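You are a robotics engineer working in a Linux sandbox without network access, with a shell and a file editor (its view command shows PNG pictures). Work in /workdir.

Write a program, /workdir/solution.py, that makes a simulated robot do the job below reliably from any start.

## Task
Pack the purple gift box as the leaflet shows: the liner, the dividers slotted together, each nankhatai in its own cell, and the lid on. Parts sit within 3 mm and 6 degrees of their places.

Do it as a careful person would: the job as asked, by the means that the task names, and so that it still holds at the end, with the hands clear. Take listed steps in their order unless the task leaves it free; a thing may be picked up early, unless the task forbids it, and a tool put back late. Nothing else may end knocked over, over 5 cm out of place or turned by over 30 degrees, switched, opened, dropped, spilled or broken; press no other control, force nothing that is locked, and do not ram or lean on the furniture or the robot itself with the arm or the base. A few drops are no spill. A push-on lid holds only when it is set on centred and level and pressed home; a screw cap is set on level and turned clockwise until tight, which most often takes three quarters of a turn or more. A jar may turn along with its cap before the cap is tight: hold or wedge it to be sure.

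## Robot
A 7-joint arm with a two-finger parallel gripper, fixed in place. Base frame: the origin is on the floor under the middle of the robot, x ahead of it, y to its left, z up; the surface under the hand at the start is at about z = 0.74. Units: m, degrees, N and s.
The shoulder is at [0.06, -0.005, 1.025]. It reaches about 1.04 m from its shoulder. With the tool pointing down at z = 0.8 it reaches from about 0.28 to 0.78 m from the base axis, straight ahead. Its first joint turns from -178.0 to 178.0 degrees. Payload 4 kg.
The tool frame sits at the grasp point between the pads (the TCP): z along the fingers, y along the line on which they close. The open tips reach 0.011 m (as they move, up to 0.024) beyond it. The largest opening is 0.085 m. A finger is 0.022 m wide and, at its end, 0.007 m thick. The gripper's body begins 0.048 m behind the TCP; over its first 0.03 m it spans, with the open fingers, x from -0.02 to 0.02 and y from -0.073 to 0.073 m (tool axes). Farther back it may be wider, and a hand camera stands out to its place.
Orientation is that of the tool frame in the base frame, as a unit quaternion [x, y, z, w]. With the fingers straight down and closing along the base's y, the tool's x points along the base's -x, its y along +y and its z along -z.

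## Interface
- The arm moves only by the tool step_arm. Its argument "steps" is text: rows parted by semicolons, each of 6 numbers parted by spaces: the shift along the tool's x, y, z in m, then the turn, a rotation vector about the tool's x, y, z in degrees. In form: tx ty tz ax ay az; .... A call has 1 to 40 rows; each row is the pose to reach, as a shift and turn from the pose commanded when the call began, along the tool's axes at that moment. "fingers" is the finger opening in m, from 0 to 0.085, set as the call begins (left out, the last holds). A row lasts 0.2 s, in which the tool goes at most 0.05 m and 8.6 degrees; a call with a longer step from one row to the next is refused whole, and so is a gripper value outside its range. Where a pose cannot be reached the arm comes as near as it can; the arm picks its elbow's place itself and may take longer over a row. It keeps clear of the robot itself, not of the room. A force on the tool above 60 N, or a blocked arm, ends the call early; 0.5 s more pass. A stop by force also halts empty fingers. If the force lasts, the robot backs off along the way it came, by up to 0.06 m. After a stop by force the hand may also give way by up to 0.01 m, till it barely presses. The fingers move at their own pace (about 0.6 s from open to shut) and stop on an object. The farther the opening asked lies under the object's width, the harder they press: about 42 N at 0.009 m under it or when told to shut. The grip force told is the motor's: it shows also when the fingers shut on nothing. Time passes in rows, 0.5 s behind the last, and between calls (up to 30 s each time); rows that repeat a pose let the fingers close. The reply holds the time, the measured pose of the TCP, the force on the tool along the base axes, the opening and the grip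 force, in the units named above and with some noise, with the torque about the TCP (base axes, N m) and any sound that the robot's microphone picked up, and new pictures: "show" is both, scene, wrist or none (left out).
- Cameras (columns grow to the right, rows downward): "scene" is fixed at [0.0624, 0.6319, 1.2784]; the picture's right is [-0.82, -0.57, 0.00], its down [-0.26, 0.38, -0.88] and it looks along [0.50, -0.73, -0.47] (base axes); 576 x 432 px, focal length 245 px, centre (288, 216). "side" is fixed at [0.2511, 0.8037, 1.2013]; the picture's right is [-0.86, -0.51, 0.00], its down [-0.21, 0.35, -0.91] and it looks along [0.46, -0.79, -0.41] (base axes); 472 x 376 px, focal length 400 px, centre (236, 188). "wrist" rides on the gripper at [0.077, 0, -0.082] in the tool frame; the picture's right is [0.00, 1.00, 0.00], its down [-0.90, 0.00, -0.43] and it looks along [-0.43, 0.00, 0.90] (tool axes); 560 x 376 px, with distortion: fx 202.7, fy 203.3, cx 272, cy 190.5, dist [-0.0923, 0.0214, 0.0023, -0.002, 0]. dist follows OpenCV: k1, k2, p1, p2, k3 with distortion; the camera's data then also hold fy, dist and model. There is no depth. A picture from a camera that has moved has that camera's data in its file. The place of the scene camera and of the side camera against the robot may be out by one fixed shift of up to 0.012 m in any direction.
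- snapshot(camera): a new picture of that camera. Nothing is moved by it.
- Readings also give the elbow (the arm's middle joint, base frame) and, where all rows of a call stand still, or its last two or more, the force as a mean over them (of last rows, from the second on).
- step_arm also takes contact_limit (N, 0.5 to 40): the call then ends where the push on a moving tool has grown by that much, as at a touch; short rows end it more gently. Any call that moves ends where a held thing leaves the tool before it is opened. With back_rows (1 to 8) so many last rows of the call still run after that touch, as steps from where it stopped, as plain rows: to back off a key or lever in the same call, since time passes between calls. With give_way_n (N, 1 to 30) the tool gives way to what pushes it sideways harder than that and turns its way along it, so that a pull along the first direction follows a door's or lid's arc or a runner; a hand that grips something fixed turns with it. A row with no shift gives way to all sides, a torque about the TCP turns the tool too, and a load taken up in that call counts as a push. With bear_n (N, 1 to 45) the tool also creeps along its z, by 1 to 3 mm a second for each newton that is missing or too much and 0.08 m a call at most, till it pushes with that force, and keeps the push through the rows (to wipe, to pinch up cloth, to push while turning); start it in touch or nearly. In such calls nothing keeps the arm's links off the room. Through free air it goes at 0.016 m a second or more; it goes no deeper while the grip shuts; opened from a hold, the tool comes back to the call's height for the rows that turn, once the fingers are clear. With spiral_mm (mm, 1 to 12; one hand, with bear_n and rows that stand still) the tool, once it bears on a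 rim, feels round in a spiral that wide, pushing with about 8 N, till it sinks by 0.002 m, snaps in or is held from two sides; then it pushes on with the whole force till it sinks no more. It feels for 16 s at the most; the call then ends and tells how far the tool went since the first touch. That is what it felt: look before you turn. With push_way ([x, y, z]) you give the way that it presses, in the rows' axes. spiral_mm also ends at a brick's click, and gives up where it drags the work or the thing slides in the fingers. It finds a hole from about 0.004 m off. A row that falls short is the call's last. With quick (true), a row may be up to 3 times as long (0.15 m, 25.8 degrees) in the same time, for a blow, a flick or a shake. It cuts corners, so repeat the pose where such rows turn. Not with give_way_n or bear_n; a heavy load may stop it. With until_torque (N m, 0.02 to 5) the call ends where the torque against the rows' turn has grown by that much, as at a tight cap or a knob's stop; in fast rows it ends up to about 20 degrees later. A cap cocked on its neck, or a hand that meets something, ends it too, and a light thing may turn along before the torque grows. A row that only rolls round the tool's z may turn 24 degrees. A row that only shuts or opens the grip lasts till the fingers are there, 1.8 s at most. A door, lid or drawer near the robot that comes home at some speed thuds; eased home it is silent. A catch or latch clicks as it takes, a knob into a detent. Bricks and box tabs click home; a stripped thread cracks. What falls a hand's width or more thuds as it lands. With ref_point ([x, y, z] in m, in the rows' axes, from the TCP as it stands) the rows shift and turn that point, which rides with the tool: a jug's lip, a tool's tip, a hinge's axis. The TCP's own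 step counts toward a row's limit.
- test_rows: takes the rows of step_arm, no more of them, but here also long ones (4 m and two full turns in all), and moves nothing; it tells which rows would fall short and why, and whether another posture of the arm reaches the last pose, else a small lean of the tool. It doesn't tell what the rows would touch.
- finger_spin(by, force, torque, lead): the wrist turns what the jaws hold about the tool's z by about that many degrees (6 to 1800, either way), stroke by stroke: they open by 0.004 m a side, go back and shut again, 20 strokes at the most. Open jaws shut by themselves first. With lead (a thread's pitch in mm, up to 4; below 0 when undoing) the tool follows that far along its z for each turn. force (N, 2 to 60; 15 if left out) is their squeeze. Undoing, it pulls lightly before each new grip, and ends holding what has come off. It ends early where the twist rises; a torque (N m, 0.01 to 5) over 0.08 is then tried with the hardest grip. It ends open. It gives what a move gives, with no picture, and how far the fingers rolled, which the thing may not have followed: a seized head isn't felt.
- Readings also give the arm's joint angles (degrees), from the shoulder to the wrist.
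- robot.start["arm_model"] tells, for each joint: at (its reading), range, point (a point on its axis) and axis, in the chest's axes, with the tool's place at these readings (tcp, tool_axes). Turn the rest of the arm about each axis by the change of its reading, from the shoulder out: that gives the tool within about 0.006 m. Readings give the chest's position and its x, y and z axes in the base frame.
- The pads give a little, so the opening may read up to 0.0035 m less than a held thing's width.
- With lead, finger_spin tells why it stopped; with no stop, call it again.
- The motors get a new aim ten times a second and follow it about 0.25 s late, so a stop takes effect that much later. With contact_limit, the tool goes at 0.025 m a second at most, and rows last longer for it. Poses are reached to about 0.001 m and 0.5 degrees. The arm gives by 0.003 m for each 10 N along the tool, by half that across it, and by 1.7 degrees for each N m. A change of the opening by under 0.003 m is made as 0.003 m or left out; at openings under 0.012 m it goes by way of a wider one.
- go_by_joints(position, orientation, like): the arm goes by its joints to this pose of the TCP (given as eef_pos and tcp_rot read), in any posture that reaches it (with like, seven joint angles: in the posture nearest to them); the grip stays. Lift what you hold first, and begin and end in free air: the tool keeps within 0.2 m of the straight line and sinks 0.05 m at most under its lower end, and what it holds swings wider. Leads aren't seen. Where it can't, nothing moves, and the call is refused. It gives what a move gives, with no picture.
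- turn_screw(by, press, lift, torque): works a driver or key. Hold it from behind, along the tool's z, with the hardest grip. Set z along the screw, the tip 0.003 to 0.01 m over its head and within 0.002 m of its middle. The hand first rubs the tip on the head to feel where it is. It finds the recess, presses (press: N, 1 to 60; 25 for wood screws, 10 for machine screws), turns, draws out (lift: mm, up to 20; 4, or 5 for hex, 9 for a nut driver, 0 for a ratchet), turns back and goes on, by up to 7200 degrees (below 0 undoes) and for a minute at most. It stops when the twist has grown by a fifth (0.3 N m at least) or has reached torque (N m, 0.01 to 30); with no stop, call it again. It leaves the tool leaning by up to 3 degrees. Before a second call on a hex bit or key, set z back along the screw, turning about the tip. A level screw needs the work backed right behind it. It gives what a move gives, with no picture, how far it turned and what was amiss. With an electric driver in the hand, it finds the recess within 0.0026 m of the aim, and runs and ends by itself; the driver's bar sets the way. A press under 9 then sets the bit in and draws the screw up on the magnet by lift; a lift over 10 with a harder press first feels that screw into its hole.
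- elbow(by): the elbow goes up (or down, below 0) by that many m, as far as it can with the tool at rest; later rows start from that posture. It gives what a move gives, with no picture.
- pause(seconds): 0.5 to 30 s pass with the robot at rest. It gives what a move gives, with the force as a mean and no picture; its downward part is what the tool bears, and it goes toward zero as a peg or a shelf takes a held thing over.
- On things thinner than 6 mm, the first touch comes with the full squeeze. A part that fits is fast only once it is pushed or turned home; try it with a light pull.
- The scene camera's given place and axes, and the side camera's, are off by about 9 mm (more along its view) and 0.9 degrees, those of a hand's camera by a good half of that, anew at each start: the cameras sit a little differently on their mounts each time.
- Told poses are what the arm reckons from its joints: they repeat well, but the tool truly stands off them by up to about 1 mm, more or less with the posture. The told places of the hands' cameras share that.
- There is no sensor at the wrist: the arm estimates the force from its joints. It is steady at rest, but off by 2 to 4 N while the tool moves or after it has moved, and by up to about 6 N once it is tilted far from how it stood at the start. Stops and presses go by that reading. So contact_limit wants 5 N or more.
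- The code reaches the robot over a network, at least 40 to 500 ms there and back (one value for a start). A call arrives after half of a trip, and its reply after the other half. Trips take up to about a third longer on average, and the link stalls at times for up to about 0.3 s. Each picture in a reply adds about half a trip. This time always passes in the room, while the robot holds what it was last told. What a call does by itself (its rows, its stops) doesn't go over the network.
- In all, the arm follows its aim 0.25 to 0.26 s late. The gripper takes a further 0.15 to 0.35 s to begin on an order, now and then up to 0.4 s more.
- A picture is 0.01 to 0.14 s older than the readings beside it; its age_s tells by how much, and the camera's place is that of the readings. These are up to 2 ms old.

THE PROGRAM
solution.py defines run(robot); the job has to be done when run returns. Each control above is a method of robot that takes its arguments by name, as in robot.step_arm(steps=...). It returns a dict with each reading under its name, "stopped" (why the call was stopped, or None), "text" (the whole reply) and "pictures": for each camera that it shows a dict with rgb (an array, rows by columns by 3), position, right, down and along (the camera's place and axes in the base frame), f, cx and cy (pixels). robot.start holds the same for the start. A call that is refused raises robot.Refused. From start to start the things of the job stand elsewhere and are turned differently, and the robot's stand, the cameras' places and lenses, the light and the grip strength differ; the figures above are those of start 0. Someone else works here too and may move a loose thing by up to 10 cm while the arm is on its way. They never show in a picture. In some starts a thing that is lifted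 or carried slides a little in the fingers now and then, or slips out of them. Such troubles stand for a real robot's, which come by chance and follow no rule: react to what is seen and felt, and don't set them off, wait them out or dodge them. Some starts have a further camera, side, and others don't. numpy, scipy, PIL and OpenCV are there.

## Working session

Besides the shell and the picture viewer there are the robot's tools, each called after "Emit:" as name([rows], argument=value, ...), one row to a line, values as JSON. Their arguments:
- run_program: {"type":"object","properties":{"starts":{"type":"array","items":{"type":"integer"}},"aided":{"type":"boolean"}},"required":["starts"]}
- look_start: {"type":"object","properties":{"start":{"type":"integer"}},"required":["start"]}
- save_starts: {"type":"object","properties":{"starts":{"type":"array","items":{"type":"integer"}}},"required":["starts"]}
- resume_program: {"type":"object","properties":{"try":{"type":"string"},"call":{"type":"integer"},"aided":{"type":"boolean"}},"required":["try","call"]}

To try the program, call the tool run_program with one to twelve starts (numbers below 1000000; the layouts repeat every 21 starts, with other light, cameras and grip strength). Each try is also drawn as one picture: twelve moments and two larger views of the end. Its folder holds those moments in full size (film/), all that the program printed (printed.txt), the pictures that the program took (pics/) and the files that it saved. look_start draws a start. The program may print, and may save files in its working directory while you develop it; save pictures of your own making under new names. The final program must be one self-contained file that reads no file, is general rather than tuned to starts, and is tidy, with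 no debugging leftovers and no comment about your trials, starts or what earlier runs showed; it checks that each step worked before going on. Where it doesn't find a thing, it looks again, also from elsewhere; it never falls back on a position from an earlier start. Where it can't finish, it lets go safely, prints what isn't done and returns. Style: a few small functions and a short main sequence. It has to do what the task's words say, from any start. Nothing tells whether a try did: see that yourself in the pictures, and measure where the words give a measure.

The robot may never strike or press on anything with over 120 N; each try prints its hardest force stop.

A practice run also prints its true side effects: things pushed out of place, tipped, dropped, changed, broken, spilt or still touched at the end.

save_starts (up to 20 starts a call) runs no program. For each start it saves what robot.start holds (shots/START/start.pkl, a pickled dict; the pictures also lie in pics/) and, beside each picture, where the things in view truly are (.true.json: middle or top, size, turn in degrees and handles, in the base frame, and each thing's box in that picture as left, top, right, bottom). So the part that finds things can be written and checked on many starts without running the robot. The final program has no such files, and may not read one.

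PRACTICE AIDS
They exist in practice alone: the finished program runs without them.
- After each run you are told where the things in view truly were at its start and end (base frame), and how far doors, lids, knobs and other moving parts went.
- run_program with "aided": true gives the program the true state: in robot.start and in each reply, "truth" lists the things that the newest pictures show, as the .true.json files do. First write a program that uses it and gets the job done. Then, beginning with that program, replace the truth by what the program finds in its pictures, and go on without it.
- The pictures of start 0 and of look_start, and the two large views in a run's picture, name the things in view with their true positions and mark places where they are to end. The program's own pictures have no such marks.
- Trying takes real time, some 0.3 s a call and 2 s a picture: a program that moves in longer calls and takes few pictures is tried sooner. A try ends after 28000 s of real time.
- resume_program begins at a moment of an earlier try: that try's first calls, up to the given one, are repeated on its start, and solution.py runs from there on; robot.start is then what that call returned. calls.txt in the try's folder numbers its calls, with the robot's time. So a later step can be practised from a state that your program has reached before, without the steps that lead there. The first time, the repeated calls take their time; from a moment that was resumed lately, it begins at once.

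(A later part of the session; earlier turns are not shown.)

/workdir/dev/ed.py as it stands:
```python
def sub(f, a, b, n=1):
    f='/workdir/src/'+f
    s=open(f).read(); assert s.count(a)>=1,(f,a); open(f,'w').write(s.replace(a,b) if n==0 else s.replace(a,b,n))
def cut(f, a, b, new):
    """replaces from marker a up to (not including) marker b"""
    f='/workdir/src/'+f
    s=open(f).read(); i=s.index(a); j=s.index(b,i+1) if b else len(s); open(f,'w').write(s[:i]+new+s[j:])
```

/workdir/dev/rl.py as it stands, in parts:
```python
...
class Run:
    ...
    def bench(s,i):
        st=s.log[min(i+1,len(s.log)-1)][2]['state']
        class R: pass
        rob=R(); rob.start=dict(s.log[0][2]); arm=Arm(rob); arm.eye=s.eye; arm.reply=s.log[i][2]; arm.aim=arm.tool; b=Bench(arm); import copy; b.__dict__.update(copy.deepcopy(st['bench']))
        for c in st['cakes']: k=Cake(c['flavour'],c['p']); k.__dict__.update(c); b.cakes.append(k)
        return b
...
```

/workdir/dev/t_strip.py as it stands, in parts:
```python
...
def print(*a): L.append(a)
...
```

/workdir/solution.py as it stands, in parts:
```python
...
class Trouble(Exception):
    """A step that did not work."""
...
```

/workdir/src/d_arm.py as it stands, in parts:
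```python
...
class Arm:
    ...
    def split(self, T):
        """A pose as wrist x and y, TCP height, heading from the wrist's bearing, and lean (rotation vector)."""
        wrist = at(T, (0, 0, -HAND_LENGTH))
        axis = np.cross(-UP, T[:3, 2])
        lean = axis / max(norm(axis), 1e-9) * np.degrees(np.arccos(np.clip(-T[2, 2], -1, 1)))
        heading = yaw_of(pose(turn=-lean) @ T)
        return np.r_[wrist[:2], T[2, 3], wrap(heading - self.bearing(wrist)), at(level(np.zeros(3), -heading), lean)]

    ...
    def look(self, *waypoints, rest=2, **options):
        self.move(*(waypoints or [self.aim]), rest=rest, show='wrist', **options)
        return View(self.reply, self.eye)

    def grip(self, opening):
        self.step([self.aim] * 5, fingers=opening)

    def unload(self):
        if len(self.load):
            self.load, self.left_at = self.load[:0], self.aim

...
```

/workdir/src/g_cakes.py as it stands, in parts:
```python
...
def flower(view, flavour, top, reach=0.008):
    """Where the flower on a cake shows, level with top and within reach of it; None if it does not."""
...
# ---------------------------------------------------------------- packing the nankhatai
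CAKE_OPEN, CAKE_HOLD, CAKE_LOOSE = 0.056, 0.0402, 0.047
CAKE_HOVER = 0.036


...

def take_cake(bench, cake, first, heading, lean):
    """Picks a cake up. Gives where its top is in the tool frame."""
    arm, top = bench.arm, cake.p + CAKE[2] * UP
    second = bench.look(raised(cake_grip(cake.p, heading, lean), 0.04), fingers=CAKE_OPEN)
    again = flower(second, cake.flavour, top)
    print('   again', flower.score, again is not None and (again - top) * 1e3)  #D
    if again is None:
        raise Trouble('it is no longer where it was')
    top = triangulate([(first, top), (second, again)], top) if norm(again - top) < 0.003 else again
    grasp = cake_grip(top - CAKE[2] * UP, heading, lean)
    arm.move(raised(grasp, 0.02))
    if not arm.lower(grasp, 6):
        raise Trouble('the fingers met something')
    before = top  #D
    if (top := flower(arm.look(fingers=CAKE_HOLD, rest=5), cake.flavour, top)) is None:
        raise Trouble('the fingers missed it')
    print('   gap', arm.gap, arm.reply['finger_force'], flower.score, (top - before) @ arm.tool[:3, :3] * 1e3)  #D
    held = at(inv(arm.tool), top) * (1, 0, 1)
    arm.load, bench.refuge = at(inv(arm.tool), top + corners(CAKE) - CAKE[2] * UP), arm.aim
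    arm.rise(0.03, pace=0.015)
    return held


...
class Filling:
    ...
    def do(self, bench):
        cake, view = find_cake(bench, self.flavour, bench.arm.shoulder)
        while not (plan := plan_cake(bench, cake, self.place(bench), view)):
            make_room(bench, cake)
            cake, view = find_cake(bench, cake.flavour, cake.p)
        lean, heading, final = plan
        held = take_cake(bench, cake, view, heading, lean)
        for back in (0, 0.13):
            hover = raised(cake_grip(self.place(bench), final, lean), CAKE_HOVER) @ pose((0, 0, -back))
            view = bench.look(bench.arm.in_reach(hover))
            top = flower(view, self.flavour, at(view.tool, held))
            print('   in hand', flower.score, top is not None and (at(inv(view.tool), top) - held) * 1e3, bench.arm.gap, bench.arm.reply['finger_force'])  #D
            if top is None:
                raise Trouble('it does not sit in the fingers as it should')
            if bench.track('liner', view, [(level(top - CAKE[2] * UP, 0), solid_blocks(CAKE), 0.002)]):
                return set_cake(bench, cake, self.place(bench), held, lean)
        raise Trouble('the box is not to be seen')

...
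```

```bash
cd /workdir && cat src/d_arm.py src/h_main.py
```

```text
# ---------------------------------------------------------------- the arm
HAND_LENGTH = 0.31   # from the wrist's centre to the TCP
REACH = 0.722        # from the shoulder to the wrist's centre, with the elbow still a little bent
FOLDED = 0.3         # the same, with the elbow bent nearly to its end


class Arm:
    def __init__(self, robot):
        self.robot, self.reply = robot, robot.start
        self.aim = self.tool
        self.eye = Eye()
        self.load = np.zeros((0, 3))  # the corners of what the hand holds, in the tool frame
        self.left_at = self.aim       # where it last parted with a thing
        self.shoulder = np.array(robot.start['chest position']) + robot.start['arm_model']['point'][1]

    @property
    def tool(self):
        return tool_of(self.reply)

    @property
    def gap(self):
        return self.reply['finger_gap']

    @property
    def holding(self):
        return len(self.load) > 0 and self.gap > 0.001 and self.reply['finger_force'] > 0.35

    def bearing(self, p):
        return np.degrees(np.arctan2(p[1] - self.shoulder[1], p[0] - self.shoulder[0]))

    def stretch(self, T):
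        return norm(at(T, (0, 0, -HAND_LENGTH)) - self.shoulder)

    def reaches(self, *poses, reach=REACH):
        return all(FOLDED < self.stretch(T) < reach and abs(self.split(T)[3]) < 135 for T in poses)

    def in_reach(self, T, reach=REACH):
        """T, shifted on the level to or from the shoulder as far as the arm needs."""
        arm = at(T, (0, 0, -HAND_LENGTH)) - self.shoulder
        span = np.sqrt(np.maximum(np.square([FOLDED, reach]) - arm[2] ** 2, 0))
        return pose((*(arm[:2] * (np.clip(norm(arm[:2]), *span) / norm(arm[:2]) - 1)), 0)) @ T

    def polar(self, radius, bearing, z):
        return at(level((*self.shoulder[:2], z), bearing), (radius, 0, 0))

    def split(self, T):
        """A pose as wrist x and y, TCP height, heading from the wrist's bearing, and lean (rotation vector)."""
        wrist = at(T, (0, 0, -HAND_LENGTH))
        axis = np.cross(-UP, T[:3, 2])
        lean = axis / max(norm(axis), 1e-9) * np.degrees(np.arccos(np.clip(-T[2, 2], -1, 1)))
        heading = yaw_of(pose(turn=-lean) @ T)
        return np.r_[wrist[:2], T[2, 3], wrap(heading - self.bearing(wrist)), at(level(np.zeros(3), -heading), lean)]

    def join(self, v):
        T = level(np.zeros(3), self.bearing(v) + v[3]) @ pose(turn=v[4:]) @ pose(turn=(180, 0, 0))
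        T[:3, 3] = *(v[:2] + HAND_LENGTH * T[:2, 2]), v[2]
        return T

    def between(self, A, B, pace):
        """Row poses from A to B that stay within reach and never wind the wrist up."""
        a, b = self.split(A), self.split(B)
        for n in range(1, 400):
            poses = [A] + [self.in_reach(self.join(a + (b - a) * i / n), np.inf) for i in range(1, n)] + [B]
            steps = [inv(P) @ Q for P, Q in zip(poses, poses[1:])]
            if all(norm(S[:3, 3]) <= pace * 1.001 and norm(turn_of(S)) <= min(8.2, 400 * pace) for S in steps):
                break
        return poses[1:]

    def step(self, poses, **options):
        """One call. Keeps the aim in step with the pose that the robot has been told. Tells whether it ran to its end."""
        rows = [np.r_[S[:3, 3], turn_of(S)] for S in (inv(self.aim) @ T for T in poses)]
        self.reply = self.robot.step_arm(steps='; '.join(' '.join(f'{v:.6f}' for v in row) for row in rows), **options)
        if self.reply['stopped'] or 'out of reach' in self.reply['text']:
            print('   STOP', self.reply['stopped'], '|', self.reply['text'].split('time:')[0][:200], self.reply['wrist_force'], (self.tool[:3, 3] - poses[-1][:3, 3]) * 1e3)  #D
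            way, gone = (poses[-1] - self.aim)[:3, 3], (self.tool - self.aim)[:3, 3]
            on_line = "row's line" in str(self.reply['stopped'])
            self.aim = pose(way * (way @ gone) / (way @ way + 1e-12)) @ self.aim if on_line else self.tool
            if 'left the tool' not in str(self.reply['stopped']):
                return False
            self.unload()
            raise Trouble('it slipped out of the fingers')
        miss = inv(poses[-1]) @ self.tool
        follow = 0 if 'contact_limit' in options else 0.25 / max(1.0, norm(miss[:3, 3]) / 0.0015)
        self.aim = poses[-1] @ pose(follow * miss[:3, 3], follow * turn_of(miss))
        return True

    def attempt(self, *waypoints, pace=0.045, rest=1, show='none', **options):
        """Goes through the waypoints. Tells whether it got to the last."""
        poses = [self.aim]
        for T in waypoints:
            poses += self.between(poses[-1], T, pace)
        poses = poses[1:] + [poses[-1]] * rest
        while poses:
            batch, poses = poses[:30], poses[30:]
            if not self.step(batch, show='none' if poses else show, **options):
                return False
        return True

    def move(self, *waypoints, **options):
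        if not self.attempt(*waypoints, **options):
            raise Trouble(f"the arm stopped short: {self.reply['stopped'] or 'out of reach'}")

    def lower(self, T, limit, **options):
        """Comes down to T by feel. Tells whether it got there; one stop may be the force reading's noise."""
        return any(self.attempt(T, contact_limit=limit, **options) or norm(self.tool[:3, 3] - T[:3, 3]) < 0.0012
                   for _ in range(2))

    def rise(self, height, **options):
        self.move(self.in_reach(raised(self.aim, height), REACH + 0.01), **options)

    def look(self, *waypoints, rest=2, **options):
        self.move(*(waypoints or [self.aim]), rest=rest, show='wrist', **options)
        return View(self.reply, self.eye)

    def grip(self, opening):
        self.step([self.aim] * 5, fingers=opening)

    def unload(self):
        if len(self.load):
            self.load, self.left_at = self.load[:0], self.aim

    def release(self, opening):
        self.unload()
        self.grip(opening)

    def settle(self, T, points, tolerance=0.0003):
        """The joints stick a little: comes to T afresh until these points of the tool stand true in plan."""
        bias = np.zeros(3)
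        for attempt in range(14):
            side = (-1) ** attempt
            aside = pose((0, 0, 0.004)) @ T @ pose((0.002 * side, 0.002 * side, 0), (0, 0, 2.5 * side))
            self.move(aside, pose(bias) @ T, pace=0.01, rest=2)
            miss = (at(self.tool, points) - at(T, points))[:, :2]
            if abs(miss).max() < tolerance * (1 + attempt / 10):
                break
            bias[:2] -= 0.3 * miss.mean(0)
        print('   settle', attempt, (miss * 1e3).round(2).tolist())  #D

    def lift_elbow(self):
        self.reply = self.robot.elbow(by=0.3)

    def unfold(self, bearing):
        """Goes to a pose high over the table, with the elbow up and the wrist in the middle of its range."""
        T = hand(self.polar(0.43, bearing, 1.1), bearing, 32)
        with suppress(self.robot.Refused):
            self.reply = self.robot.go_by_joints(position=T[:3, 3].tolist(), like=[-bearing, 10, 0, 100, 0, 40, 0],
                                                 orientation=Rotation.from_matrix(T[:3, :3]).as_quat().tolist())
            self.aim = T

    def unwind(self):
        """Undoes it if the wrist has flipped over or the elbow has swung out."""
        upper_arm, forearm = np.abs(self.reply['joint angles'])[[2, 4]]
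        if forearm > 100:
            print('   UNWIND', self.reply['joint angles'])  #D
            self.rise(1.1 - self.aim[2, 3])
            self.unfold(self.bearing(self.aim[:3, 3]))
            print('   unwound', self.reply['joint angles'])  #D
        elif upper_arm > 50 and self.reply['elbow'][2] < 1.25:
            print('   elbow', self.reply['joint angles'])  #D
            self.lift_elbow()


# ---------------------------------------------------------------- the job
TRIES = 8


def leaflet_steps():
    dividers = [Divider(LONG, y * PITCH) for y in (-0.5, 0.5)] + [Divider(SHORT, x * PITCH) for x in (0, -1, 1)]
    fillings = [Filling(flavour, row, column) for flavour in FLAVOURS for row, letters in enumerate(LEAFLET_PATTERN)
                for column, letter in enumerate(letters) if letter == flavour[0]]
    return [Liner(), *dividers, *fillings, Lid()]


def persist(bench, step):
    """Does a step, and does it again until it is seen to be done."""
    print('==', step.name)  #D
    for _ in range(TRIES):
        try:
            step.do(bench)
        except Trouble as trouble:
            print(f'TROUBLE {step.name}: {trouble}')
            bench.arm.look()  #D
            bench.put_down()
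            bench.let_go()
        if step.done(bench):
            return
        print('NOT DONE')  #D
    raise Trouble(f'the {step.name} did not work')


def run(robot):
    bench, steps = Bench(Arm(robot)), leaflet_steps()
    try:
        bench.survey()
        while steps:
            persist(bench, steps[0])
            steps.pop(0)
    except (Trouble, robot.Refused) as trouble:
        print(f'Stopped, as {trouble}. Not done:', '; '.join(step.name for step in steps))
    bench.put_down()
    bench.let_go()
    print('END')  #D
```

```bash
cd /workdir && cat src/e_bench.py src/f_parts.py
```

```text
# ---------------------------------------------------------------- the bench: where things are, and ways between them
CLEAR = TABLE + 0.075   # the hand and its load travel above this height
OVERVIEWS = ((0.43, 32, (60, 20, -20)), (0.36, 14, (-45, 0, 45, 90)), (0.56, 34, (55, 25, -5, -35)))
BLOCKS = dict(box=wall_blocks(BOX) + solid_blocks((*BOX[:2], FLOOR)), liner=wall_blocks(LINER),
              lid=solid_blocks(LID) + solid_blocks((0.032, 0.032, 0.046)),
              rack=solid_blocks(RACK) + [((x - 0.005, -0.063, 0), (x + 0.005, 0.063, 0.014)) for x in (-0.065, 0.065)])


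def ways_to_rest(T):
    """How the liner or the lid may rest after a fall, if it shows at T: on top of something, or aslant."""
    yield from (raised(T, height) for height in (FLOOR, BOX[2], FLOOR + LINER[2]))
    for way in range(0, 360, 45):
        for angle in (7, 12):
            aslant = T @ pose(turn=at(level(np.zeros(3), way), (angle, 0, 0)))
            yield raised(aslant, T[2, 3] - at(aslant, corners(LID))[:, 2].min())


class Bench:
    def __init__(self, arm):
        self.arm, self.where, self.loose = arm, {}, {'liner', 'lid'}
        self.racked, self.seated = [], []  # dividers as (pose, size); the seated ones in the liner's frame
        self.cakes, self.filled = [], []   # loose cakes, and the cells that have theirs
        self.refuge = None                 # the tool pose at which the thing in the hand can be put down

    def dividers(self):
        return self.racked + [(self.where['liner'] @ seat, size) for seat, size in self.seated]

    def solids(self, but=None):
        """The poses and blocks of the things that a hand has to keep clear of."""
        return ([(T, BLOCKS[name]) for name, T in self.where.items() if name != but]
                + [(T, solid_blocks(size)) for T, size in self.dividers()])

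    def overviews(self):
        """Pictures of the whole table; each time it is asked, with more of them from elsewhere."""
        arm, views = self.arm, []
        for radius, lean, bearings in OVERVIEWS:
            if arm.aim[2, 3] < 0.95:
                arm.rise(0.95 - arm.aim[2, 3], fingers=0.085)
            views = views + [arm.look(hand(arm.polar(radius, b, 1.1), b, lean), fingers=0.085) for b in bearings]
            yield views

    def survey(self):
        """Finds the things, and the mount and white balance of the camera."""
        arm = self.arm
        arm.unfold(60)
        for views in self.overviews():
            balance(arm.eye, views)
            plan = Plan(views, (0.6, 0.1), 0.72, TABLE + 0.012, 0.004)
            self.where = {name: plan.find(name) for name in BLOCKS}
            if all(T is not None for T in self.where.values()) and (close := self.calibrate()):
                self.table = self.where['lid'][2, 3] = self.where['rack'][2, 3] = self.where['box'][2, 3]
                self.leaflet = find_leaflet(views + close, self.where['box'], self.where['rack'])
                self.clearing = self.bare_spot(plan, (0.24, 0.07), self.where['liner'][:3, 3])
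                return list_cakes(self, views, (0.6, 0.25), 0.6)
        raise Trouble('the parts are not all to be seen')

    def calibrate(self):
        """Looks at the box from all round. Gives the pictures if they agree with each other."""
        arm, box = self.arm, self.where['box']
        bearing = arm.bearing(box[:3, 3])
        spot = level(arm.polar(min(norm(box[:2, 3] - arm.shoulder[:2]), 0.72), bearing, 0), bearing)
        views = [arm.look(hand(at(spot, p), bearing + heading, lean)) for p, heading, lean in (
            ((-0.08, 0, 0.89), -100, 0), ((-0.04, -0.04, 0.88), -50, 25), ((-0.01, 0, 0.86), 0, 30),
            ((-0.07, 0, 0.89), 0, 0), ((-0.04, 0.04, 0.88), 50, 25), ((-0.08, 0, 0.89), 100, 0))]
        poses, share = calibrate(arm.eye, views, [(self.where[name], EDGES[name]) for name in ('box', 'liner')])
        self.where['box'], self.where['liner'] = poses
        print('cal', share, (inv(arm.eye.told) @ arm.eye.mount)[:3, 3] * 1e3, poses[0][:3, 3], yaw_of(poses[0]))  #D
        return views if share > 0.5 else None

    def plan(self, views, centre, half, height, step=0.004):
        """A plan that leaves out what is printed on the leaflet."""
        face = self.leaflet @ pose(turn=(60, 0, 0)) @ pose((0, LEAFLET[1] / 2, -0.002))
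        return Plan(views, centre, half, height, step, [(face, solid_blocks((*LEAFLET, 0.002)), 0.001)])

    def bare_spot(self, plan, size, near):
        """The pose of a bare patch of the table in easy reach, and near a point if it can be."""
        radius = norm((plan.points - self.arm.shoulder)[..., :2])
        ahead = at(inv(self.leaflet), plan.points)[..., 1] < -0.1
        ease = np.float32(np.exp(-((radius - 0.55) / 0.25) ** 2) - norm(plan.points - near) + ahead)
        bare = plan.masks['table'] + plan.masks['gold']
        T, score = plan.rectangle([(bare, -1, 0, 1), (bare, 0, 0.03, 0.3), (ease, -1, 0, 0.3)], size)
        print('   bare', '%.2f' % score, T[:3, 3], yaw_of(T))  #D
        return raised(T, self.table - TABLE)

    def spot(self, name, views):
        """Roughly where these views show a thing, turned as nearly as can be as it was; None if they do not."""
        old = self.where[name]
        z = self.table if name in self.loose else old[2, 3]
        T = self.plan(views, old[:3, 3], min(0.15 + 0.13 * len(views), 0.7), z + 0.014).find(name)
        return None if T is None else level((*T[:2, 3], z), yaw_of(old) + wrap(yaw_of(T) - yaw_of(old), 180))

    def track(self, name, view, screens=()):
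        """Measures a thing anew in this view, where it was or else where it shows. Tells whether it did."""
        T, share = fit(view, self.where[name], EDGES[name], FLAT, screens)
        if share < SURE and (rough := self.spot(name, [view])) is not None:
            T, share = best_fit([(T, share), fit(view, rough, EDGES[name], FLAT, screens, WIDE)])
            if share < SURE and name in self.loose:
                fallen = best_fit(fit(view, start, EDGES[name], LOOSE, screens, WIDE) for start in ways_to_rest(rough))
                T, share = fallen if fallen[1] > share + 0.15 else (T, share)
        print('   track', name, '%.2f' % share, (T[:3, 3] - self.where[name][:3, 3]) * 1e3, '%.2f' % wrap(yaw_of(T) - yaw_of(self.where[name])), '%.1f' % tilt_of(T))  #D
        if share > (0.55 if name in self.loose else SEEN):
            self.where[name] = T
            if name == 'liner' and name not in self.loose:
                self.where['box'] = raised(T, -FLOOR)
            return True
        return False

    def above(self, p, height=0.12):
        """A pose from which the camera looks down on p."""
        bearing = self.arm.bearing(p)
        lean = np.interp(norm(p[:2] - self.arm.shoulder[:2]), (0.25, 0.5, 0.75, 0.98), (-10, 20, 20, 50))
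        return self.in_front(hand(at(level(p, bearing), (-0.05, 0, height)), bearing, lean))

    def look_at(self, p, height=0.12):
        self.arm.unwind()
        return self.look(self.above(p, height), fingers=0.085)

    def searches(self, p, *heights):
        """Ever wider sets of pictures in which to look for a thing that was at p."""
        yield from ([self.look_at(p, height)] for height in (*heights, 0.26))
        yield from self.overviews()

    def locate(self, name):
        """Goes to look at a thing, and searches for it if it is not there. Gives the view that shows it."""
        searches = self.searches(self.where[name][:3, 3])
        for _ in range(7):
            before = self.where[name][:3, 3]
            view = self.look_at(before, 0.13)
            if not self.track(name, view):
                rough = next((T for views in searches if (T := self.spot(name, views)) is not None), None)
                if rough is None:
                    break
                self.where[name] = rough
            elif norm(self.where[name][:3, 3] - before) < 0.04:
                return view
        raise Trouble(f'the {name} is not to be seen')

    def off_leaflet(self, points):
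        """The distance of points from the leaflet and the space behind it."""
        p = at(inv(self.leaflet), points)
        return np.maximum(abs(p[..., 0]) - LEAFLET[0] / 2, p @ np.cross((1, 0, 0), SLOPE))

    def bulk(self, T):
        """Points of the hand and its load with the tool at T."""
        return at(T, np.r_[hand_points(0.085), self.arm.load])

    def in_front(self, T):
        """T, drawn back until the hand is in reach and in front of the leaflet's plane."""
        ahead = at(inv(self.leaflet), self.bulk(T)) @ np.cross((1, 0, 0), SLOPE)
        return self.arm.in_reach(pose(self.leaflet[:3, 1] * min(0.0, ahead.min() - 0.015) / SLOPE[2]) @ T)

    def way(self, T):
        """Waypoints to T: up, across in front of the leaflet, and down."""
        arm = self.arm
        if norm((inv(arm.aim) @ T)[:3, 3]) < 0.035 and norm(turn_of(inv(arm.aim) @ T)) < 8:
            return [T]
        start, end = (raised(P, max(0.0, CLEAR - self.bulk(P)[:, 2].min())) for P in (arm.aim, T))
        points = [arm.in_reach(start), self.in_front(start), self.in_front(end), arm.in_reach(end)]
        return [P for P, Q in zip(points, [arm.aim] + points) if not np.allclose(P, Q) and not np.allclose(P, T)] + [T]

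    def go(self, T, **options):
        self.arm.move(*self.way(T), **options)

    def look(self, T, **options):
        return self.arm.look(*self.way(T), **options)

    def put_down(self):
        if self.arm.holding:
            self.go(raised(self.refuge, 0.025))
            self.arm.lower(self.refuge, 6, pace=0.005)
            if self.arm.gap < WALL - 0.0005:  # lets a divider's foot down on the table, and rights it again
                self.arm.release(0.012)
                self.arm.grip(0.0)

    def let_go(self):
        """Opens the hand and rises."""
        arm = self.arm
        arm.release(min(arm.gap + 0.012, 0.085))
        arm.rise(max(0.0, CLEAR - self.bulk(arm.aim)[:, 2].min()), pace=0.02)


class Relief:
    """How high things stand round a spot, on a millimetre grid."""

    def __init__(self, bench, centre, but=None):
        self.corner, self.maps = centre[:2] - 0.35, {}
        tops = [at(T, corners(np.subtract(high, low))[[0, 1, 3, 2]] + (*np.add(low, high)[:2] / 2, high[2]))
                for T, blocks in bench.solids(but) for low, high in blocks]
        cakes = [cake.p for cake in bench.cakes if cake is not but] + [at(bench.where['liner'], p) for p in bench.filled]
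        circle = np.array([at(level((0, 0, 0), a), (1, 0, 0)) for a in range(0, 360, 15)])
        tops += [p + r * circle + z * UP for p in cakes
                 for r, z in ((0.021, 0.019), (0.0195, 0.022), (0.017, 0.025), (0.013, 0.028))]
        self.heights = np.full((700, 700), TABLE, np.float32)
        for top in sorted(tops, key=lambda top: top[:, 2].max()):
            cv2.fillConvexPoly(self.heights, self.cells(top), float(top[:, 2].max()))

    def cells(self, points):
        return np.round((points[:, :2] - self.corner) * 1000).astype(np.int32)

    def rise(self, points, margin):
        """How far these points have to rise to be clear of all that stands within margin (mm) of them."""
        if margin not in self.maps:
            disc = cv2.getStructuringElement(cv2.MORPH_ELLIPSE, (2 * margin + 1,) * 2)
            self.maps[margin] = cv2.dilate(self.heights, disc)
        j, i = np.clip(self.cells(points), 0, 699).T
        return np.max(self.maps[margin][i, j] - points[:, 2])


def find_leaflet(views, box, rack):
    """The leaflet's pose. It stands behind the box, as seen from the rack."""
    behind = box if at(inv(box), rack[:3, 3])[1] < 0 else box @ level((0, 0, 0), 180)
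    along, up = np.linspace(-1, 1, 15) * LEAFLET[0] / 2, np.linspace(0.01, 0.08, 6)
    rim = [np.outer(along, (1, 0, 0))] + [x * np.array((1, 0, 0)) + np.outer(up, SLOPE) for x in along[[0, -1]]]
    out = np.repeat([-SLOPE, (-1, 0, 0), (1, 0, 0)], [len(r) for r in rim], 0) * 0.008
    poses = np.array([behind @ level((x, y, 0), yaw) for x in np.arange(-0.16, 0.16, 0.008)
                      for y in np.arange(0.08, 0.28, 0.008) for yaw in range(-24, 25, 3)])
    score = 0
    for view in views:
        table = view.colours()['table'].astype(np.float32)
        inner, outer = (np.einsum('nij,kj->nki', poses[:, :3, :3], np.concatenate(rim) + s * out) + poses[:, None, :3, 3]
                        for s in (-1, 1))
        score = score + np.sum((view.sample(table, outer) - view.sample(table, inner)) * view.framed(outer), 1)
    T = poses[score.argmax()]
    view = max(views, key=lambda v: Sighting(v, T, leaflet_edges(), 1).expected.sum())
    T, share = fit(view, T, leaflet_edges())
    print('leaflet', share, T[:3, 3], yaw_of(T), score.max())  #D
    return T


# ---------------------------------------------------------------- liner, dividers and lid
def wall_grips(y, z, rise, least, cost=0):
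    """Pinches on a wall that runs along x, with their costs. They lean so that the camera sees the wall's end."""
    for lean in range(least, 46, 3):
        s = np.sin(np.radians(lean))
        for way in (1, -1):
            yield cost + lean, pinch((0.005 * way * s, y, z + rise * s), 90 - 90 * way, lean, WALL)


def knob_grips():
    for lean in range(15, 64, 3):
        centre = (0, 0, LID[2] + 0.011 + 0.007 * np.sin(np.radians(lean)))
        for heading in range(0, 360, 10):
            yield lean, hand(centre, heading, lean) @ pose((0, 0, 0.007 - tip_of(0.03)))


def lies_true(view, T, edges):
    """Whether a part shows at T, level and at its height."""
    fitted, share = fit(view, T, edges, LOOSE)
    print('   true?', '%.2f' % share, (inv(T) @ fitted)[:3, 3] * 1e3, turn_of(inv(T) @ fitted))  #D
    off = inv(T) @ fitted
    return share > 0.5 and np.all(abs(off[:3, 3]) < (0.003, 0.003, 0.002)) and norm(turn_of(off)) < 1.5


class Part:
    """A thing that is pinched, carried over its seat and lowered into it.
    Over the seat, it meets the box at the height `entry` and is let go at `release`.
    In the fingers it may slide by `slack` (mm, degrees)."""
    slack = np.array([5, 5, 20, 1e-3, 1e-3, 10])

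    def do(self, bench):
        insert(bench, self, *take(bench, self))

    def find(self, bench):
        bench.locate(self.name)
        return bench.where[self.name]

    def put(self, bench, T):
        bench.where[self.name] = T

    def refuge(self, bench, held):
        return bench.arm.aim

    def aside(self, held):
        """Where to hold it so that the camera sees the box: ahead of the seat, and to the left."""
        return np.zeros(3)


class Liner(Part):
    name, base, size, thickness, opening = 'liner', 'box', LINER, WALL, 0.024
    entry, release, seat = BOX[2] - FLOOR, 0.005, pose((0, 0, FLOOR))
    edges, blocks = EDGES['liner'], BLOCKS['liner']
    grips = [grip for y in (-1, 1) for depth, cost in ((0.016, 0), (0.011, 30))
             for grip in wall_grips(y * (LINER[1] - WALL) / 2, LINER[2] - depth, 0.011, 9, cost)]

    def aside(self, held):
        return np.array((0.014, -0.013 * np.sign(held[1, 3]), 0))

    def done(self, bench):
        view, T = bench.locate('liner'), bench.where['liner']
        T, _ = fit(view, level((*T[:2, 3], bench.table + FLOOR), yaw_of(T)), self.edges)
        floor = view.sample(np.float32(view.colours()['purple']), at(T, corners((0.15, 0.1)))[None])
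        if floor.min() > 0.5 and lies_true(view, T, self.edges):
            bench.loose.remove('liner')
            bench.where.update(liner=T, box=raised(T, -FLOOR))
        return 'liner' not in bench.loose


class Lid(Part):
    name, base, size, thickness, opening = 'lid', 'liner', LID, 0.032, 0.055
    entry, release, seat = FLOOR + LINER[2] - BOX[2], -0.002, pose((0, 0, BOX[2] - FLOOR))
    edges, blocks, slack = EDGES['lid'], BLOCKS['lid'], LOOSE
    grips = list(knob_grips())

    def aside(self, held):
        return np.array((-0.055, 0.04, 0))

    def done(self, bench):
        return lies_true(bench.locate('lid'), bench.where['liner'] @ self.seat, self.edges)


class Divider(Part):
    base, thickness, opening, entry, release = 'liner', LONG[1], 0.016, LINER[2], 0.0005
    slack = np.array([1e-3, 3, 20, 1e-3, 1e-3, 3])

    def __init__(self, size, place):
        self.name, self.size = 'long divider' if size == LONG else 'short divider', size
        self.seat = level((0, place, 0), 0) if size == LONG else level((place, 0, 0), 90)
        self.edges, self.blocks = divider_edges(size), solid_blocks(size)
        self.grips = list(wall_grips(0, size[2] - 0.013, 0.009, 18))
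        self.taken = False

    def find(self, bench):
        if not self.taken:
            bench.racked = look_at_rack(bench)
            mine = [i for i, (_, size) in enumerate(bench.racked) if size == self.size]
            if mine:
                return bench.racked.pop(min(mine, key=lambda i: norm((bench.racked[i][0] - bench.where['box'])[:3, 3])))[0]
        return stand_up(bench, self.size)

    def put(self, bench, T):
        self.taken = True

    def refuge(self, bench, held):
        return over_clearing(bench, inv(held))

    def done(self, bench):
        view = bench.locate('liner')
        T = bench.where['liner'] @ self.seat
        fitted, share = fit(view, T, self.edges, FLAT + (0, 0, 2, 0, 0, 0))
        print('   placed', '%.2f' % share, abs(at(fitted, corners(self.size)) - at(T, corners(self.size))).max(0) * 1e3)  #D
        if share > SEEN and abs(at(fitted, corners(self.size)) - at(T, corners(self.size))).max() < 0.0027:
            bench.seated.append((self.seat, self.size))
            return True
        return False


def look_at_rack(bench):
    """Finds the rack anew. Gives the dividers in it."""
    def near_side():
        p = bench.where['rack'][:3, 3]
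        return at(level(p, bench.arm.bearing(p)), (-0.025, 0, 0))

    before = near_side()
    for views in bench.searches(before, 0.12):
        if (rack := bench.spot('rack', views)) is not None:
            bench.where['rack'] = rack
            close = views[0].tool[2, 3] < TABLE + 0.15 and norm(near_side() - before) < 0.02
            return dividers_in(views[0] if close else bench.look_at(near_side()), rack)
    raise Trouble('the rack is not to be seen')


def dividers_in(view, rack):
    """The poses and sizes of the dividers that stand in the rack."""
    _, b, light = chroma(view.rgb)
    x, y = np.meshgrid(np.arange(-0.13, 0.13, 0.002), np.arange(-0.08, 0.08, 0.001))

    def ridges(frame):
        points = at(frame, np.dstack([x, y, 0 * x + LONG[2]]))
        blue = view.sample(b + light, points)
        ridge = np.tanh(np.clip(blue - np.maximum(np.roll(blue, 3, 0), np.roll(blue, -3, 0)), 0, 1) / 0.25)
        return np.where(view.sees(points), ridge, np.float32(0.5))

    frame = max((rack @ level((0, 0, RACK[2]), yaw) for yaw in np.arange(-6, 6.1, 0.5)),
                key=lambda frame: np.sum(ridges(frame).mean(1) ** 4))
    ridge, found, sizes = ridges(frame) - 0.5, [], (LONG, SHORT)
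    kernels = [np.float32([[-1] * 6 + [1] * round(size[0] / 0.002) + [-1] * 6]) for size in sizes]
    while True:
        score = np.array([cv2.filter2D(ridge, -1, k, borderType=cv2.BORDER_CONSTANT) - 300 * abs(x) for k in kernels])
        if score.max() < 24:
            return found
        k, i, j = np.unravel_index(score.argmax(), score.shape)
        found.append((frame @ pose((x[i, j], y[i, j], 0)), sizes[k]))
        ridge[abs(y - y[i, j]) < 0.012] = -0.5
        print('   divider', sizes[k][0], '%.1f %.1f' % (score.max(), score[1 - k, i].max()), found[-1][0][:3, 3], yaw_of(frame))  #D


def choose_grip(bench, part, source):
    """The part's pose in the tool frame and its seat, for the easiest grip that serves at both ends."""
    arm, options, relief = bench.arm, [], Relief(bench, source[:3, 3], part.name)
    seats = [part.seat, part.seat @ level((0, 0, 0), 180)]
    seat = min(seats, key=lambda seat: abs(yaw_of(inv(source) @ bench.where[part.base] @ seat)))
    for cost, grip in part.grips:
        for seat in seats if isinstance(part, Divider) else [seat]:
            ends = source @ grip, bench.where[part.base] @ seat @ grip
            poses = [*ends, raised(ends[0], 0.035), raised(ends[1], part.entry + 0.018)]
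            if arm.reaches(*poses, reach=REACH + 0.01):
                stretch = [arm.stretch(T) for T in poses]
                options.append((cost + 3000 * max(0.0, max(stretch) - REACH + 0.01) + 30 * np.mean(stretch)
                                + 0.04 * sum(abs(arm.split(T)[3]) for T in ends), ends, inv(grip), seat))
    for cost, ends, held, seat in sorted(options, key=lambda option: option[0]):
        points = [at(T, hand_points(part.opening)) for T in ends]
        if bench.off_leaflet(np.concatenate(points)).min() > 0.008 and relief.rise(points[0], 1) < 0:
            print('   grip', '%.1f' % cost, [(round(arm.stretch(T), 3), arm.split(T)[3:].round(0)) for T in ends])  #D
            return held, seat
    raise Trouble(f'the hand cannot get at the {part.name}')


def take(bench, part):
    """Picks a part up. Gives its pose in the tool frame, and its seat."""
    arm = bench.arm
    guess = part.find(bench)
    held, seat = choose_grip(bench, part, guess)
    view = bench.look(raised(guess, 0.035) @ inv(held), fingers=part.opening)
    slack = LOOSE if tilt_of(guess) > 1 and part.name in bench.loose else FLAT
    source, share = best_fit(fit(view, guess, part.edges, slack, windows=windows) for windows in (NARROW, WIDE))
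    print('   take', part.name, '%.2f' % share, (inv(guess) @ source)[:3, 3] * 1e3, source[:3, 3], yaw_of(source))  #D
    if share < SEEN:
        raise Trouble('it is no longer where it was')
    arm.move(raised(source, 0.016) @ inv(held))
    if not arm.lower(source @ inv(held), 8):
        raise Trouble('the fingers met something')
    view = arm.look(fingers=0.0, rest=5)
    print('   gap', arm.gap, arm.reply['finger_force'])  #D
    if not 0.5 * part.thickness < arm.gap < part.thickness + 0.003:
        raise Trouble('the fingers missed it')
    part.put(bench, source)
    held = measure(view, inv(view.tool) @ source, part.edges, FLAT)
    arm.load, bench.refuge = at(held, corners(part.size)), part.refuge(bench, held)
    arm.rise(0.03, pace=0.01)
    return held, seat


def measure(view, held, edges, slack):
    """The pose of a held part in the tool frame, as this view shows it."""
    T = view.tool @ held
    fitted, share = fit(view, T, edges, slack)
    if share < SURE:
        fitted, share = best_fit([(fitted, share)] + [fit(view, raised(T, -slide), edges, slack, windows=WIDE)
                                                      for slide in (0, 0.005, 0.01) if slack[2] > 1000 * slide])
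    print('   held', '%.2f' % share, (inv(T) @ fitted)[:3, 3] * 1e3, turn_of(inv(T) @ fitted))  #D
    if share < SEEN:
        raise Trouble('it does not sit in the fingers as it should')
    return inv(view.tool) @ fitted


def insert(bench, part, held, seat):
    """Brings the part in the hand over its seat, lowers it and lets it go."""
    arm = bench.arm
    for _ in range(5):
        expected = bench.where[part.base] @ seat
        hover = raised(expected, part.entry + 0.018) @ inv(held)
        aside = at(level(np.zeros(3), yaw_of(hover)), part.aside(held))
        view = bench.look(arm.in_reach(pose(aside) @ hover, REACH + 0.01))
        held = measure(view, held, part.edges, part.slack)
        arm.load = at(held, corners(part.size))
        if not bench.track(part.base, view, [(view.tool @ held, part.blocks, 0.001)]):
            raise Trouble('the box is not to be seen')
        goal = bench.where[part.base] @ seat
        if norm(goal[:3, 3] - expected[:3, 3]) > 0.01:
            continue
        arm.move(raised(goal, part.entry + 0.012) @ inv(held))
        arm.settle(raised(goal, part.entry + 0.008) @ inv(held), arm.load, 0.0004)
        held = measure(arm.look(), held, part.edges, part.slack)
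        if abs(at(arm.tool @ held, corners(part.size)) - at(arm.tool, arm.load))[:, :2].max() > 0.001:
            continue
        down = raised(arm.aim, (goal - arm.tool @ held)[2, 3] + part.release)
        arm.lower(down, 8, pace=0.003, rest=2)
        print('  down', arm.reply['wrist_force'], ((at(arm.tool @ held, corners(part.size)) - at(goal, corners(part.size))) @ goal[:3, :3] * 1e3).round(2)[[0, 3]].tolist())  #D
        if arm.tool[2, 3] > down[2, 3] + 0.002 - min(part.release, 0):
            break
        part.put(bench, goal)
        arm.release(part.thickness + 0.012)
        return arm.rise(0.03, pace=0.015)
    raise Trouble('it does not go in')
```

```bash
cd /workdir && cat dev/gr3.py; python3 dev/gr3.py 040 | head -80; cat dev/tail.py
```

```text
import glob,sys,collections
for d in sorted(glob.glob(f'/workdir/runs/{sys.argv[1]}*')):
    L=open(d+'/notes.txt').read().splitlines(); T=[l.split()[2] for l in L if 'TRY' in l]; F=sorted(float(t.split('>')[1]) for t in T)
    print(d[14:],len(T),'attempts',sorted(collections.Counter(t.count('/') for t in T).items()),'final F',F[:6],F[len(F)//2],F[-3:],[l for l in L if 'CRASH' in l])
    print('   ',' '.join(t for t in T if 'FLICK' in t or 'LOST' in t or t.count('/')>3 or float(t.split('>')[1])>4))
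040_start151 150 attempts [(1, 89), (2, 25), (3, 16), (4, 2), (5, 18)] final F [0.0, 0.0, 0.0, 0.0, 0.0, 0.0] 1.3 [2.7, 2.7, 3.0] []
    0.7/0.5,1.1/0.5,1.1/0.5,0.7/2.1,>2.5 1.6/0.5,0.5/0.1,0.5/0.0,0.5/0.0,0.5/0.1,>0.1 0.5/0.1,0.5/0.0,0.5/0.1,0.5/0.1,0.5/0.1,>0.2 0.5/0.1,0.5/0.1,0.5/0.1,0.5/0.2,0.5/0.1,>0.1 0.5/0.0,0.5/0.1,0.5/0.2,0.5/0.0,0.5/0.1,>0.1 0.5/0.0,0.5/0.1,0.5/0.1,0.5/0.1,0.5/0.1,>0.1 1.6/0.1,0.5/0.1,0.5/0.1,0.5/0.1,0.5/0.1,>0.1 0.5/0.0,0.5/0.1,0.5/0.1,0.5/0.0,0.5/0.1,>0.1 0.5/0.2,0.5/0.1,0.5/0.1,0.5/0.1,0.5/0.1,>0.0 0.5/0.1,0.5/0.2,0.5/0.0,0.5/0.0,0.5/0.0,>0.0 0.5/0.1,0.5/0.1,0.5/0.0,0.5/0.1,0.5/0.0,>0.1 0.5/0.0,0.5/0.1,0.5/0.0,0.5/0.1,0.5/0.0,>0.2 0.5/0.1,0.5/0.1,0.5/0.0,0.5/0.1,0.5/0.1,>0.2 0.5/0.1,0.5/0.0,0.5/0.0,0.5/0.1,0.5/0.2,>0.0 0.5/0.0,0.5/0.0,0.5/0.0,0.5/0.0,0.5/0.0,>0.0 0.5/0.1,0.5/0.1,0.5/0.0,0.5/0.1,0.5/0.1,>0.1 0.5/0.1,0.5/0.0,0.5/0.1,0.5/0.0,0.5/0.0,>0.0 0.5/0.4,0.7/0.3,0.7/0.0,0.7/0.1,-0.4/0.1,>0.0 0.7/0.1,0.7/0.0,0.7/0.0,0.7/0.1,-0.4/0.0,>0.1 1.1/0.5,1.1/0.1,1.1/0.5,0.7/1.9,>2.1
040_start152 150 attempts [(1, 112), (2, 28), (3, 10)] final F [0.0, 0.1, 0.1, 0.1, 0.2, 0.2] 1.4 [2.6, 2.7, 2.8] []
    
040_start153 150 attempts [(1, 100), (2, 27), (3, 23)] final F [0.0, 0.0, 0.0, 0.1, 0.1, 0.1] 1.2 [2.4, 2.4, 2.5] []
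    
040_start157 150 attempts [(1, 79), (2, 51), (3, 18), (4, 2)] final F [0.0, 0.1, 0.1, 0.1, 0.2, 0.2] 1.0 [1.8, 1.9, 2.0] []
    1.2/0.1,1.2/0.1,1.2/0.4,1.2/0.6,>0.2 1.2/0.1,0.8/0.4,1.2/0.2,0.8/1.8,>1.4


# ---- development only
import copy as _copy, pickle as _pickle, os as _os, time as _time
_FITS = []
class _Rec:
    def __init__(s, robot): s._r = robot; s.start = robot.start; s.Refused = robot.Refused; s.log = [('start', {}, s._slim(robot.start))]
    def _slim(s, o):
        d = {k: v for k, v in o.items() if k not in ('pictures',)}
        d['pictures'] = {c: {k: v for k, v in p.items() if k != 'rgb'} for c, p in o.get('pictures', {}).items()}
        if _B: d['state'] = dict(eye=dict(vars(_B[0].arm.eye)), cakes=[dict(vars(c)) for c in _B[0].cakes], load=_B[0].arm.load, left_at=_B[0].arm.left_at, bench=_copy.deepcopy({k: v for k, v in vars(_B[0]).items() if k not in ('arm', 'cakes')}))
        return d
    def __getattr__(s, name):
        f = getattr(s._r, name)
        def g(**k):
            o = f(**k); s.log.append((name, k, s._slim(o)))
            for p in o.get('pictures', {}).values(): p['call'] = len(s.log) - 1
            return o
        return g
_B = []
_init = Bench.__init__
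def _new(self, *a): _init(self, *a); _B.append(self)
Bench.__init__ = _new
_fit = fit
def fit(view, T, edges, slack=FLAT, screens=(), *a, **k):
    out = _fit(view, T, edges, slack, screens, *a, **k)
    _FITS.append((view.picture.get('call'), T, out[0], out[1], [vars(e) for e in edges], slack, screens)); return out
_run = run
_LINES = []
def print(*a):
    _LINES.append('[%d] ' % (len(_R.log) - 1) + ' '.join(str(x) for x in a).replace('np.float64', '').replace('np.float32', '').replace('array', ''))
def run(robot):
    global _R
    np.set_printoptions(precision=3, suppress=True, linewidth=200)
    _R = _Rec(robot)
    try: _run(_R)
    except Exception:
        import traceback; _LINES.append('CRASH ' + ' | '.join(l.strip() for l in traceback.format_exc().splitlines()[-9:] if '^' not in l and '~' not in l))
    finally:
        _pickle.dump(_R.log, open('log.pkl', 'wb')); _pickle.dump(_FITS, open('fits.pkl', 'wb')); open('notes.txt', 'w').write('\n'.join(_LINES) + '\n')
```

```bash
cd /workdir && cat dev/grips.py; python3 - <<'E'
import glob,re,numpy as np
rows=[]
for d in sorted(glob.glob('runs/03[35]_*')):
    L=open(d+'/notes.txt').read().splitlines()
    g=None
    for l in L:
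        t=l.split()
        if len(t)>3 and t[1]=='gap' and float(t[2])>0.035: g=(float(t[2]),float(t[3]))
        if 'in hand' in l and g:
            rows.append((*g,float(t[-2]),float(t[-1])))
rows=np.array(rows); print(len(rows))
print(np.percentile(rows[:,1],[0,1,5,25,50,75,95,100])); print(np.percentile(rows[:,3],[0,1,5,25,50,75,95,100]))
print(rows[np.argsort(rows[:,3])[:15]])
print(rows[np.argsort(rows[:,1])[:15]])
E
for s in 152 157; do grep TRY runs/040_start$s/notes.txt | awk '{print $3}' | awk -F'>' '$2<0.45' | tr '\n' ' '; echo; done
```

```text
import glob,pickle,re,sys,numpy as np
np.set_printoptions(precision=2,suppress=True,linewidth=200)
A=[]
for d in sorted(glob.glob('/workdir/runs/0*')):
    if int(d[14:17])<int(sys.argv[1]): continue
    try: log=pickle.load(open(d+'/log.pkl','rb'))
    except Exception: continue
    r=[]
    for i,(name,k,o) in enumerate(log[:-5]):
        if 0.036<k.get('fingers',0)<0.0412 and not o['stopped']:
            F=[log[i+j][2]['finger_force'] for j in range(5)]; r.append((np.mean(F),min(F),max(F),np.mean([log[i+j][2]['finger_gap'] for j in range(5)])*1e3))
    if r: A+=r; print(d[14:],np.array(r)[:,0].round(1), np.mean([l[2]['finger_force'] for l in log if 0.0015<l[2]['finger_gap']<0.0025] or [0]).round(0))
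A=np.array(A); print(np.percentile(A,[0,1,10,50,90,99,100],axis=0))
250
[0.8   0.849 1.1   1.725 2.2   2.6   3.155 8.3  ]
[0.8 0.9 1.2 1.8 2.1 2.5 3.3 8.5]
[[0.0412 1.6    0.0412 0.8   ]
 [0.041  0.8    0.041  0.9   ]
 [0.0412 1.1    0.0412 0.9   ]
 [0.0412 1.     0.0412 0.9   ]
 [0.0413 1.3    0.0413 0.9   ]
 [0.0412 1.6    0.0409 1.    ]
 [0.0409 1.4    0.0409 1.    ]
 [0.0413 1.9    0.0413 1.    ]
 [0.0412 1.7    0.0412 1.1   ]
 [0.0408 1.7    0.0408 1.1   ]
 [0.0412 1.8    0.0412 1.2   ]
 [0.0413 1.5    0.0413 1.2   ]
 [0.0412 1.8    0.0412 1.2   ]
 [0.0408 0.8    0.0408 1.2   ]
 [0.0413 1.     0.0413 1.2   ]]
[[0.0408 0.8    0.0408 1.2   ]
 [0.041  0.8    0.041  0.9   ]
 [0.0413 0.8    0.0413 1.7   ]
 [0.0407 0.9    0.0407 1.3   ]
 [0.0408 0.9    0.0408 1.4   ]
 [0.0412 0.9    0.0412 1.4   ]
 [0.0407 1.     0.0407 1.8   ]
 [0.0413 1.     0.0413 1.2   ]
 [0.0413 1.     0.0413 1.2   ]
 [0.0412 1.     0.0412 0.9   ]
 [0.0407 1.     0.0407 2.3   ]
 [0.0413 1.     0.0413 1.8   ]
 [0.0408 1.1    0.0408 1.5   ]
 [0.0412 1.1    0.0412 0.9   ]
 [0.0411 1.2    0.0411 1.8   ]]
1.6/1.0,>0.2 1.3/1.0,>0.2 1.3/0.6,>0.0 1.3/0.9,>0.4 1.3/0.6,>0.1 1.6/0.7,>0.4 1.6/0.6,>0.1 1.6/0.9,>0.4 1.6/1.0,>0.2 1.3/0.7,>0.2 1.3/0.6,>0.4 1.6/0.8,>0.4 1.6/1.2,>0.4 1.3/0.7,>0.1 
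1.2/1.3,>0.0 1.6/1.0,>0.1 1.2/1.3,>0.2 1.2/0.4,1.2/0.6,>0.3 1.6/1.0,>0.4 1.2/0.1,1.2/0.1,1.2/0.4,1.2/0.6,>0.2 2.0/0.9,>0.2 1.6/0.6,>0.3 1.6/0.9,>0.3 1.2/0.6,>0.2 1.6/0.9,>0.1 1.6/1.0,>0.4 1.6/0.8,>0.3 1.6/0.2,1.6/1.0,>0.2 1.6/1.2,>0.3 1.6/0.6,>0.3 1.2/1.4,>0.1 1.6/1.2,>0.4 1.6/1.1,>0.2 
```

```bash
cd /workdir && cat > /tmp/p.py <<'E'
exec(open('/workdir/dev/ed.py').read())
sub('g_cakes.py', """CAKE_OPEN, CAKE_HOLD, CAKE_LOOSE = 0.056, 0.0402, 0.047
CAKE_HOVER = 0.036
""", """CAKE_OPEN, CAKE_LOOSE = 0.056, 0.047
CAKE_HOLDS = (0.0408, 0.0406, 0.0404, 0.0402, 0.04)
CAKE_HOVER = 0.036
""")
sub('g_cakes.py', '''def take_cake(bench, cake, first, heading, lean):''', '''def close_gently(arm):
    """Closes a little farther each time, until the fingers just press. A firm grip would dent a cake."""
    for opening in CAKE_HOLDS:
        arm.grip(opening)
        print('   close', opening, arm.gap, arm.reply['finger_force'])  #D
        if arm.reply['finger_force'] > 0.75:
            return
        arm.grip(CAKE_OPEN)
    raise Trouble('the fingers missed it')


def take_cake(bench, cake, first, heading, lean):''')
sub('g_cakes.py', '''    if (top := flower(arm.look(fingers=CAKE_HOLD, rest=5), cake.flavour, top)) is None:
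        raise Trouble('the fingers missed it')
''', '''    close_gently(arm)
    if (top := flower(arm.look(rest=1), cake.flavour, top)) is None:
        raise Trouble('it does not sit in the fingers as it should')
''')
sub('g_cakes.py', '''            if top is None:
                raise Trouble('it does not sit in the fingers as it should')
            if bench.track''', '''            if top is None:
                if bench.arm.reply['finger_force'] < 0.35:
                    bench.arm.unload()
                raise Trouble('it does not sit in the fingers as it should')
            if bench.track''')
sub('d_arm.py', "return len(self.load) > 0 and self.gap > 0.001 and self.reply['finger_force'] > 0.35", "return len(self.load) > 0 and self.gap > 0.001")
E
python3 /tmp/p.py && dev/build.sh && grep -n "CAKE_HOLD" solution.py; cat dev/an.py
```

```text
1438:CAKE_HOLDS = (0.0408, 0.0406, 0.0404, 0.0402, 0.04)
1525:    for opening in CAKE_HOLDS:
import sys,glob,re
for d in sorted(glob.glob(f'/workdir/runs/{sys.argv[1]}*')):
    print('#####',d[14:]); cur=''
    for l in open(d+'/notes.txt'):
        l=l.rstrip(); nums=[float(x) for x in re.findall(r'-?\d+\.\d*(?:e-?\d+)?',l)]; show=False
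        if '==' in l: cur=l; continue
        if any(k in l for k in('STOP','TROUBLE','CRASH','False','None','NOT DONE','Stopped','inf','NOTE')): show=True
        elif ' held ' in l: show=nums[0]<0.6 or max(map(abs,nums[1:]))>1.3
        elif ' true? ' in l: show=nums[0]<0.7 or max(map(abs,nums[1:]))>1.0
        elif ' track ' in l: show=nums[0]<0.62 or max(map(abs,nums[1:]))>(7 if 'lid' in l else 2.0)
        elif ' take ' in l: show=nums[0]<0.7 or max(map(abs,nums[1:4]))>3.5
        elif 'in hand' in l: show=max(map(abs,nums[1:4]))>1.5 or nums[0]<0.68
        elif 'landed' in l: show=max(map(abs,nums[1:3]))>1.6 or nums[0]<0.68
        elif ' cake [' in l: show=((nums[0]-nums[3])**2+(nums[1]-nums[4])**2)**.5>0.012
        elif 'placed ' in l: show=nums[0]<0.7 or max(map(abs,nums[1:4]))>1.8
        elif '  divider 0' in l: show=nums[1]-nums[2]<6 or nums[1]<33
        if show:
            if cur: print(cur); cur=''
            print(re.sub(r' +',' ',re.sub(r'; the commanded pose[^|]*\|','',l))[:190])
```

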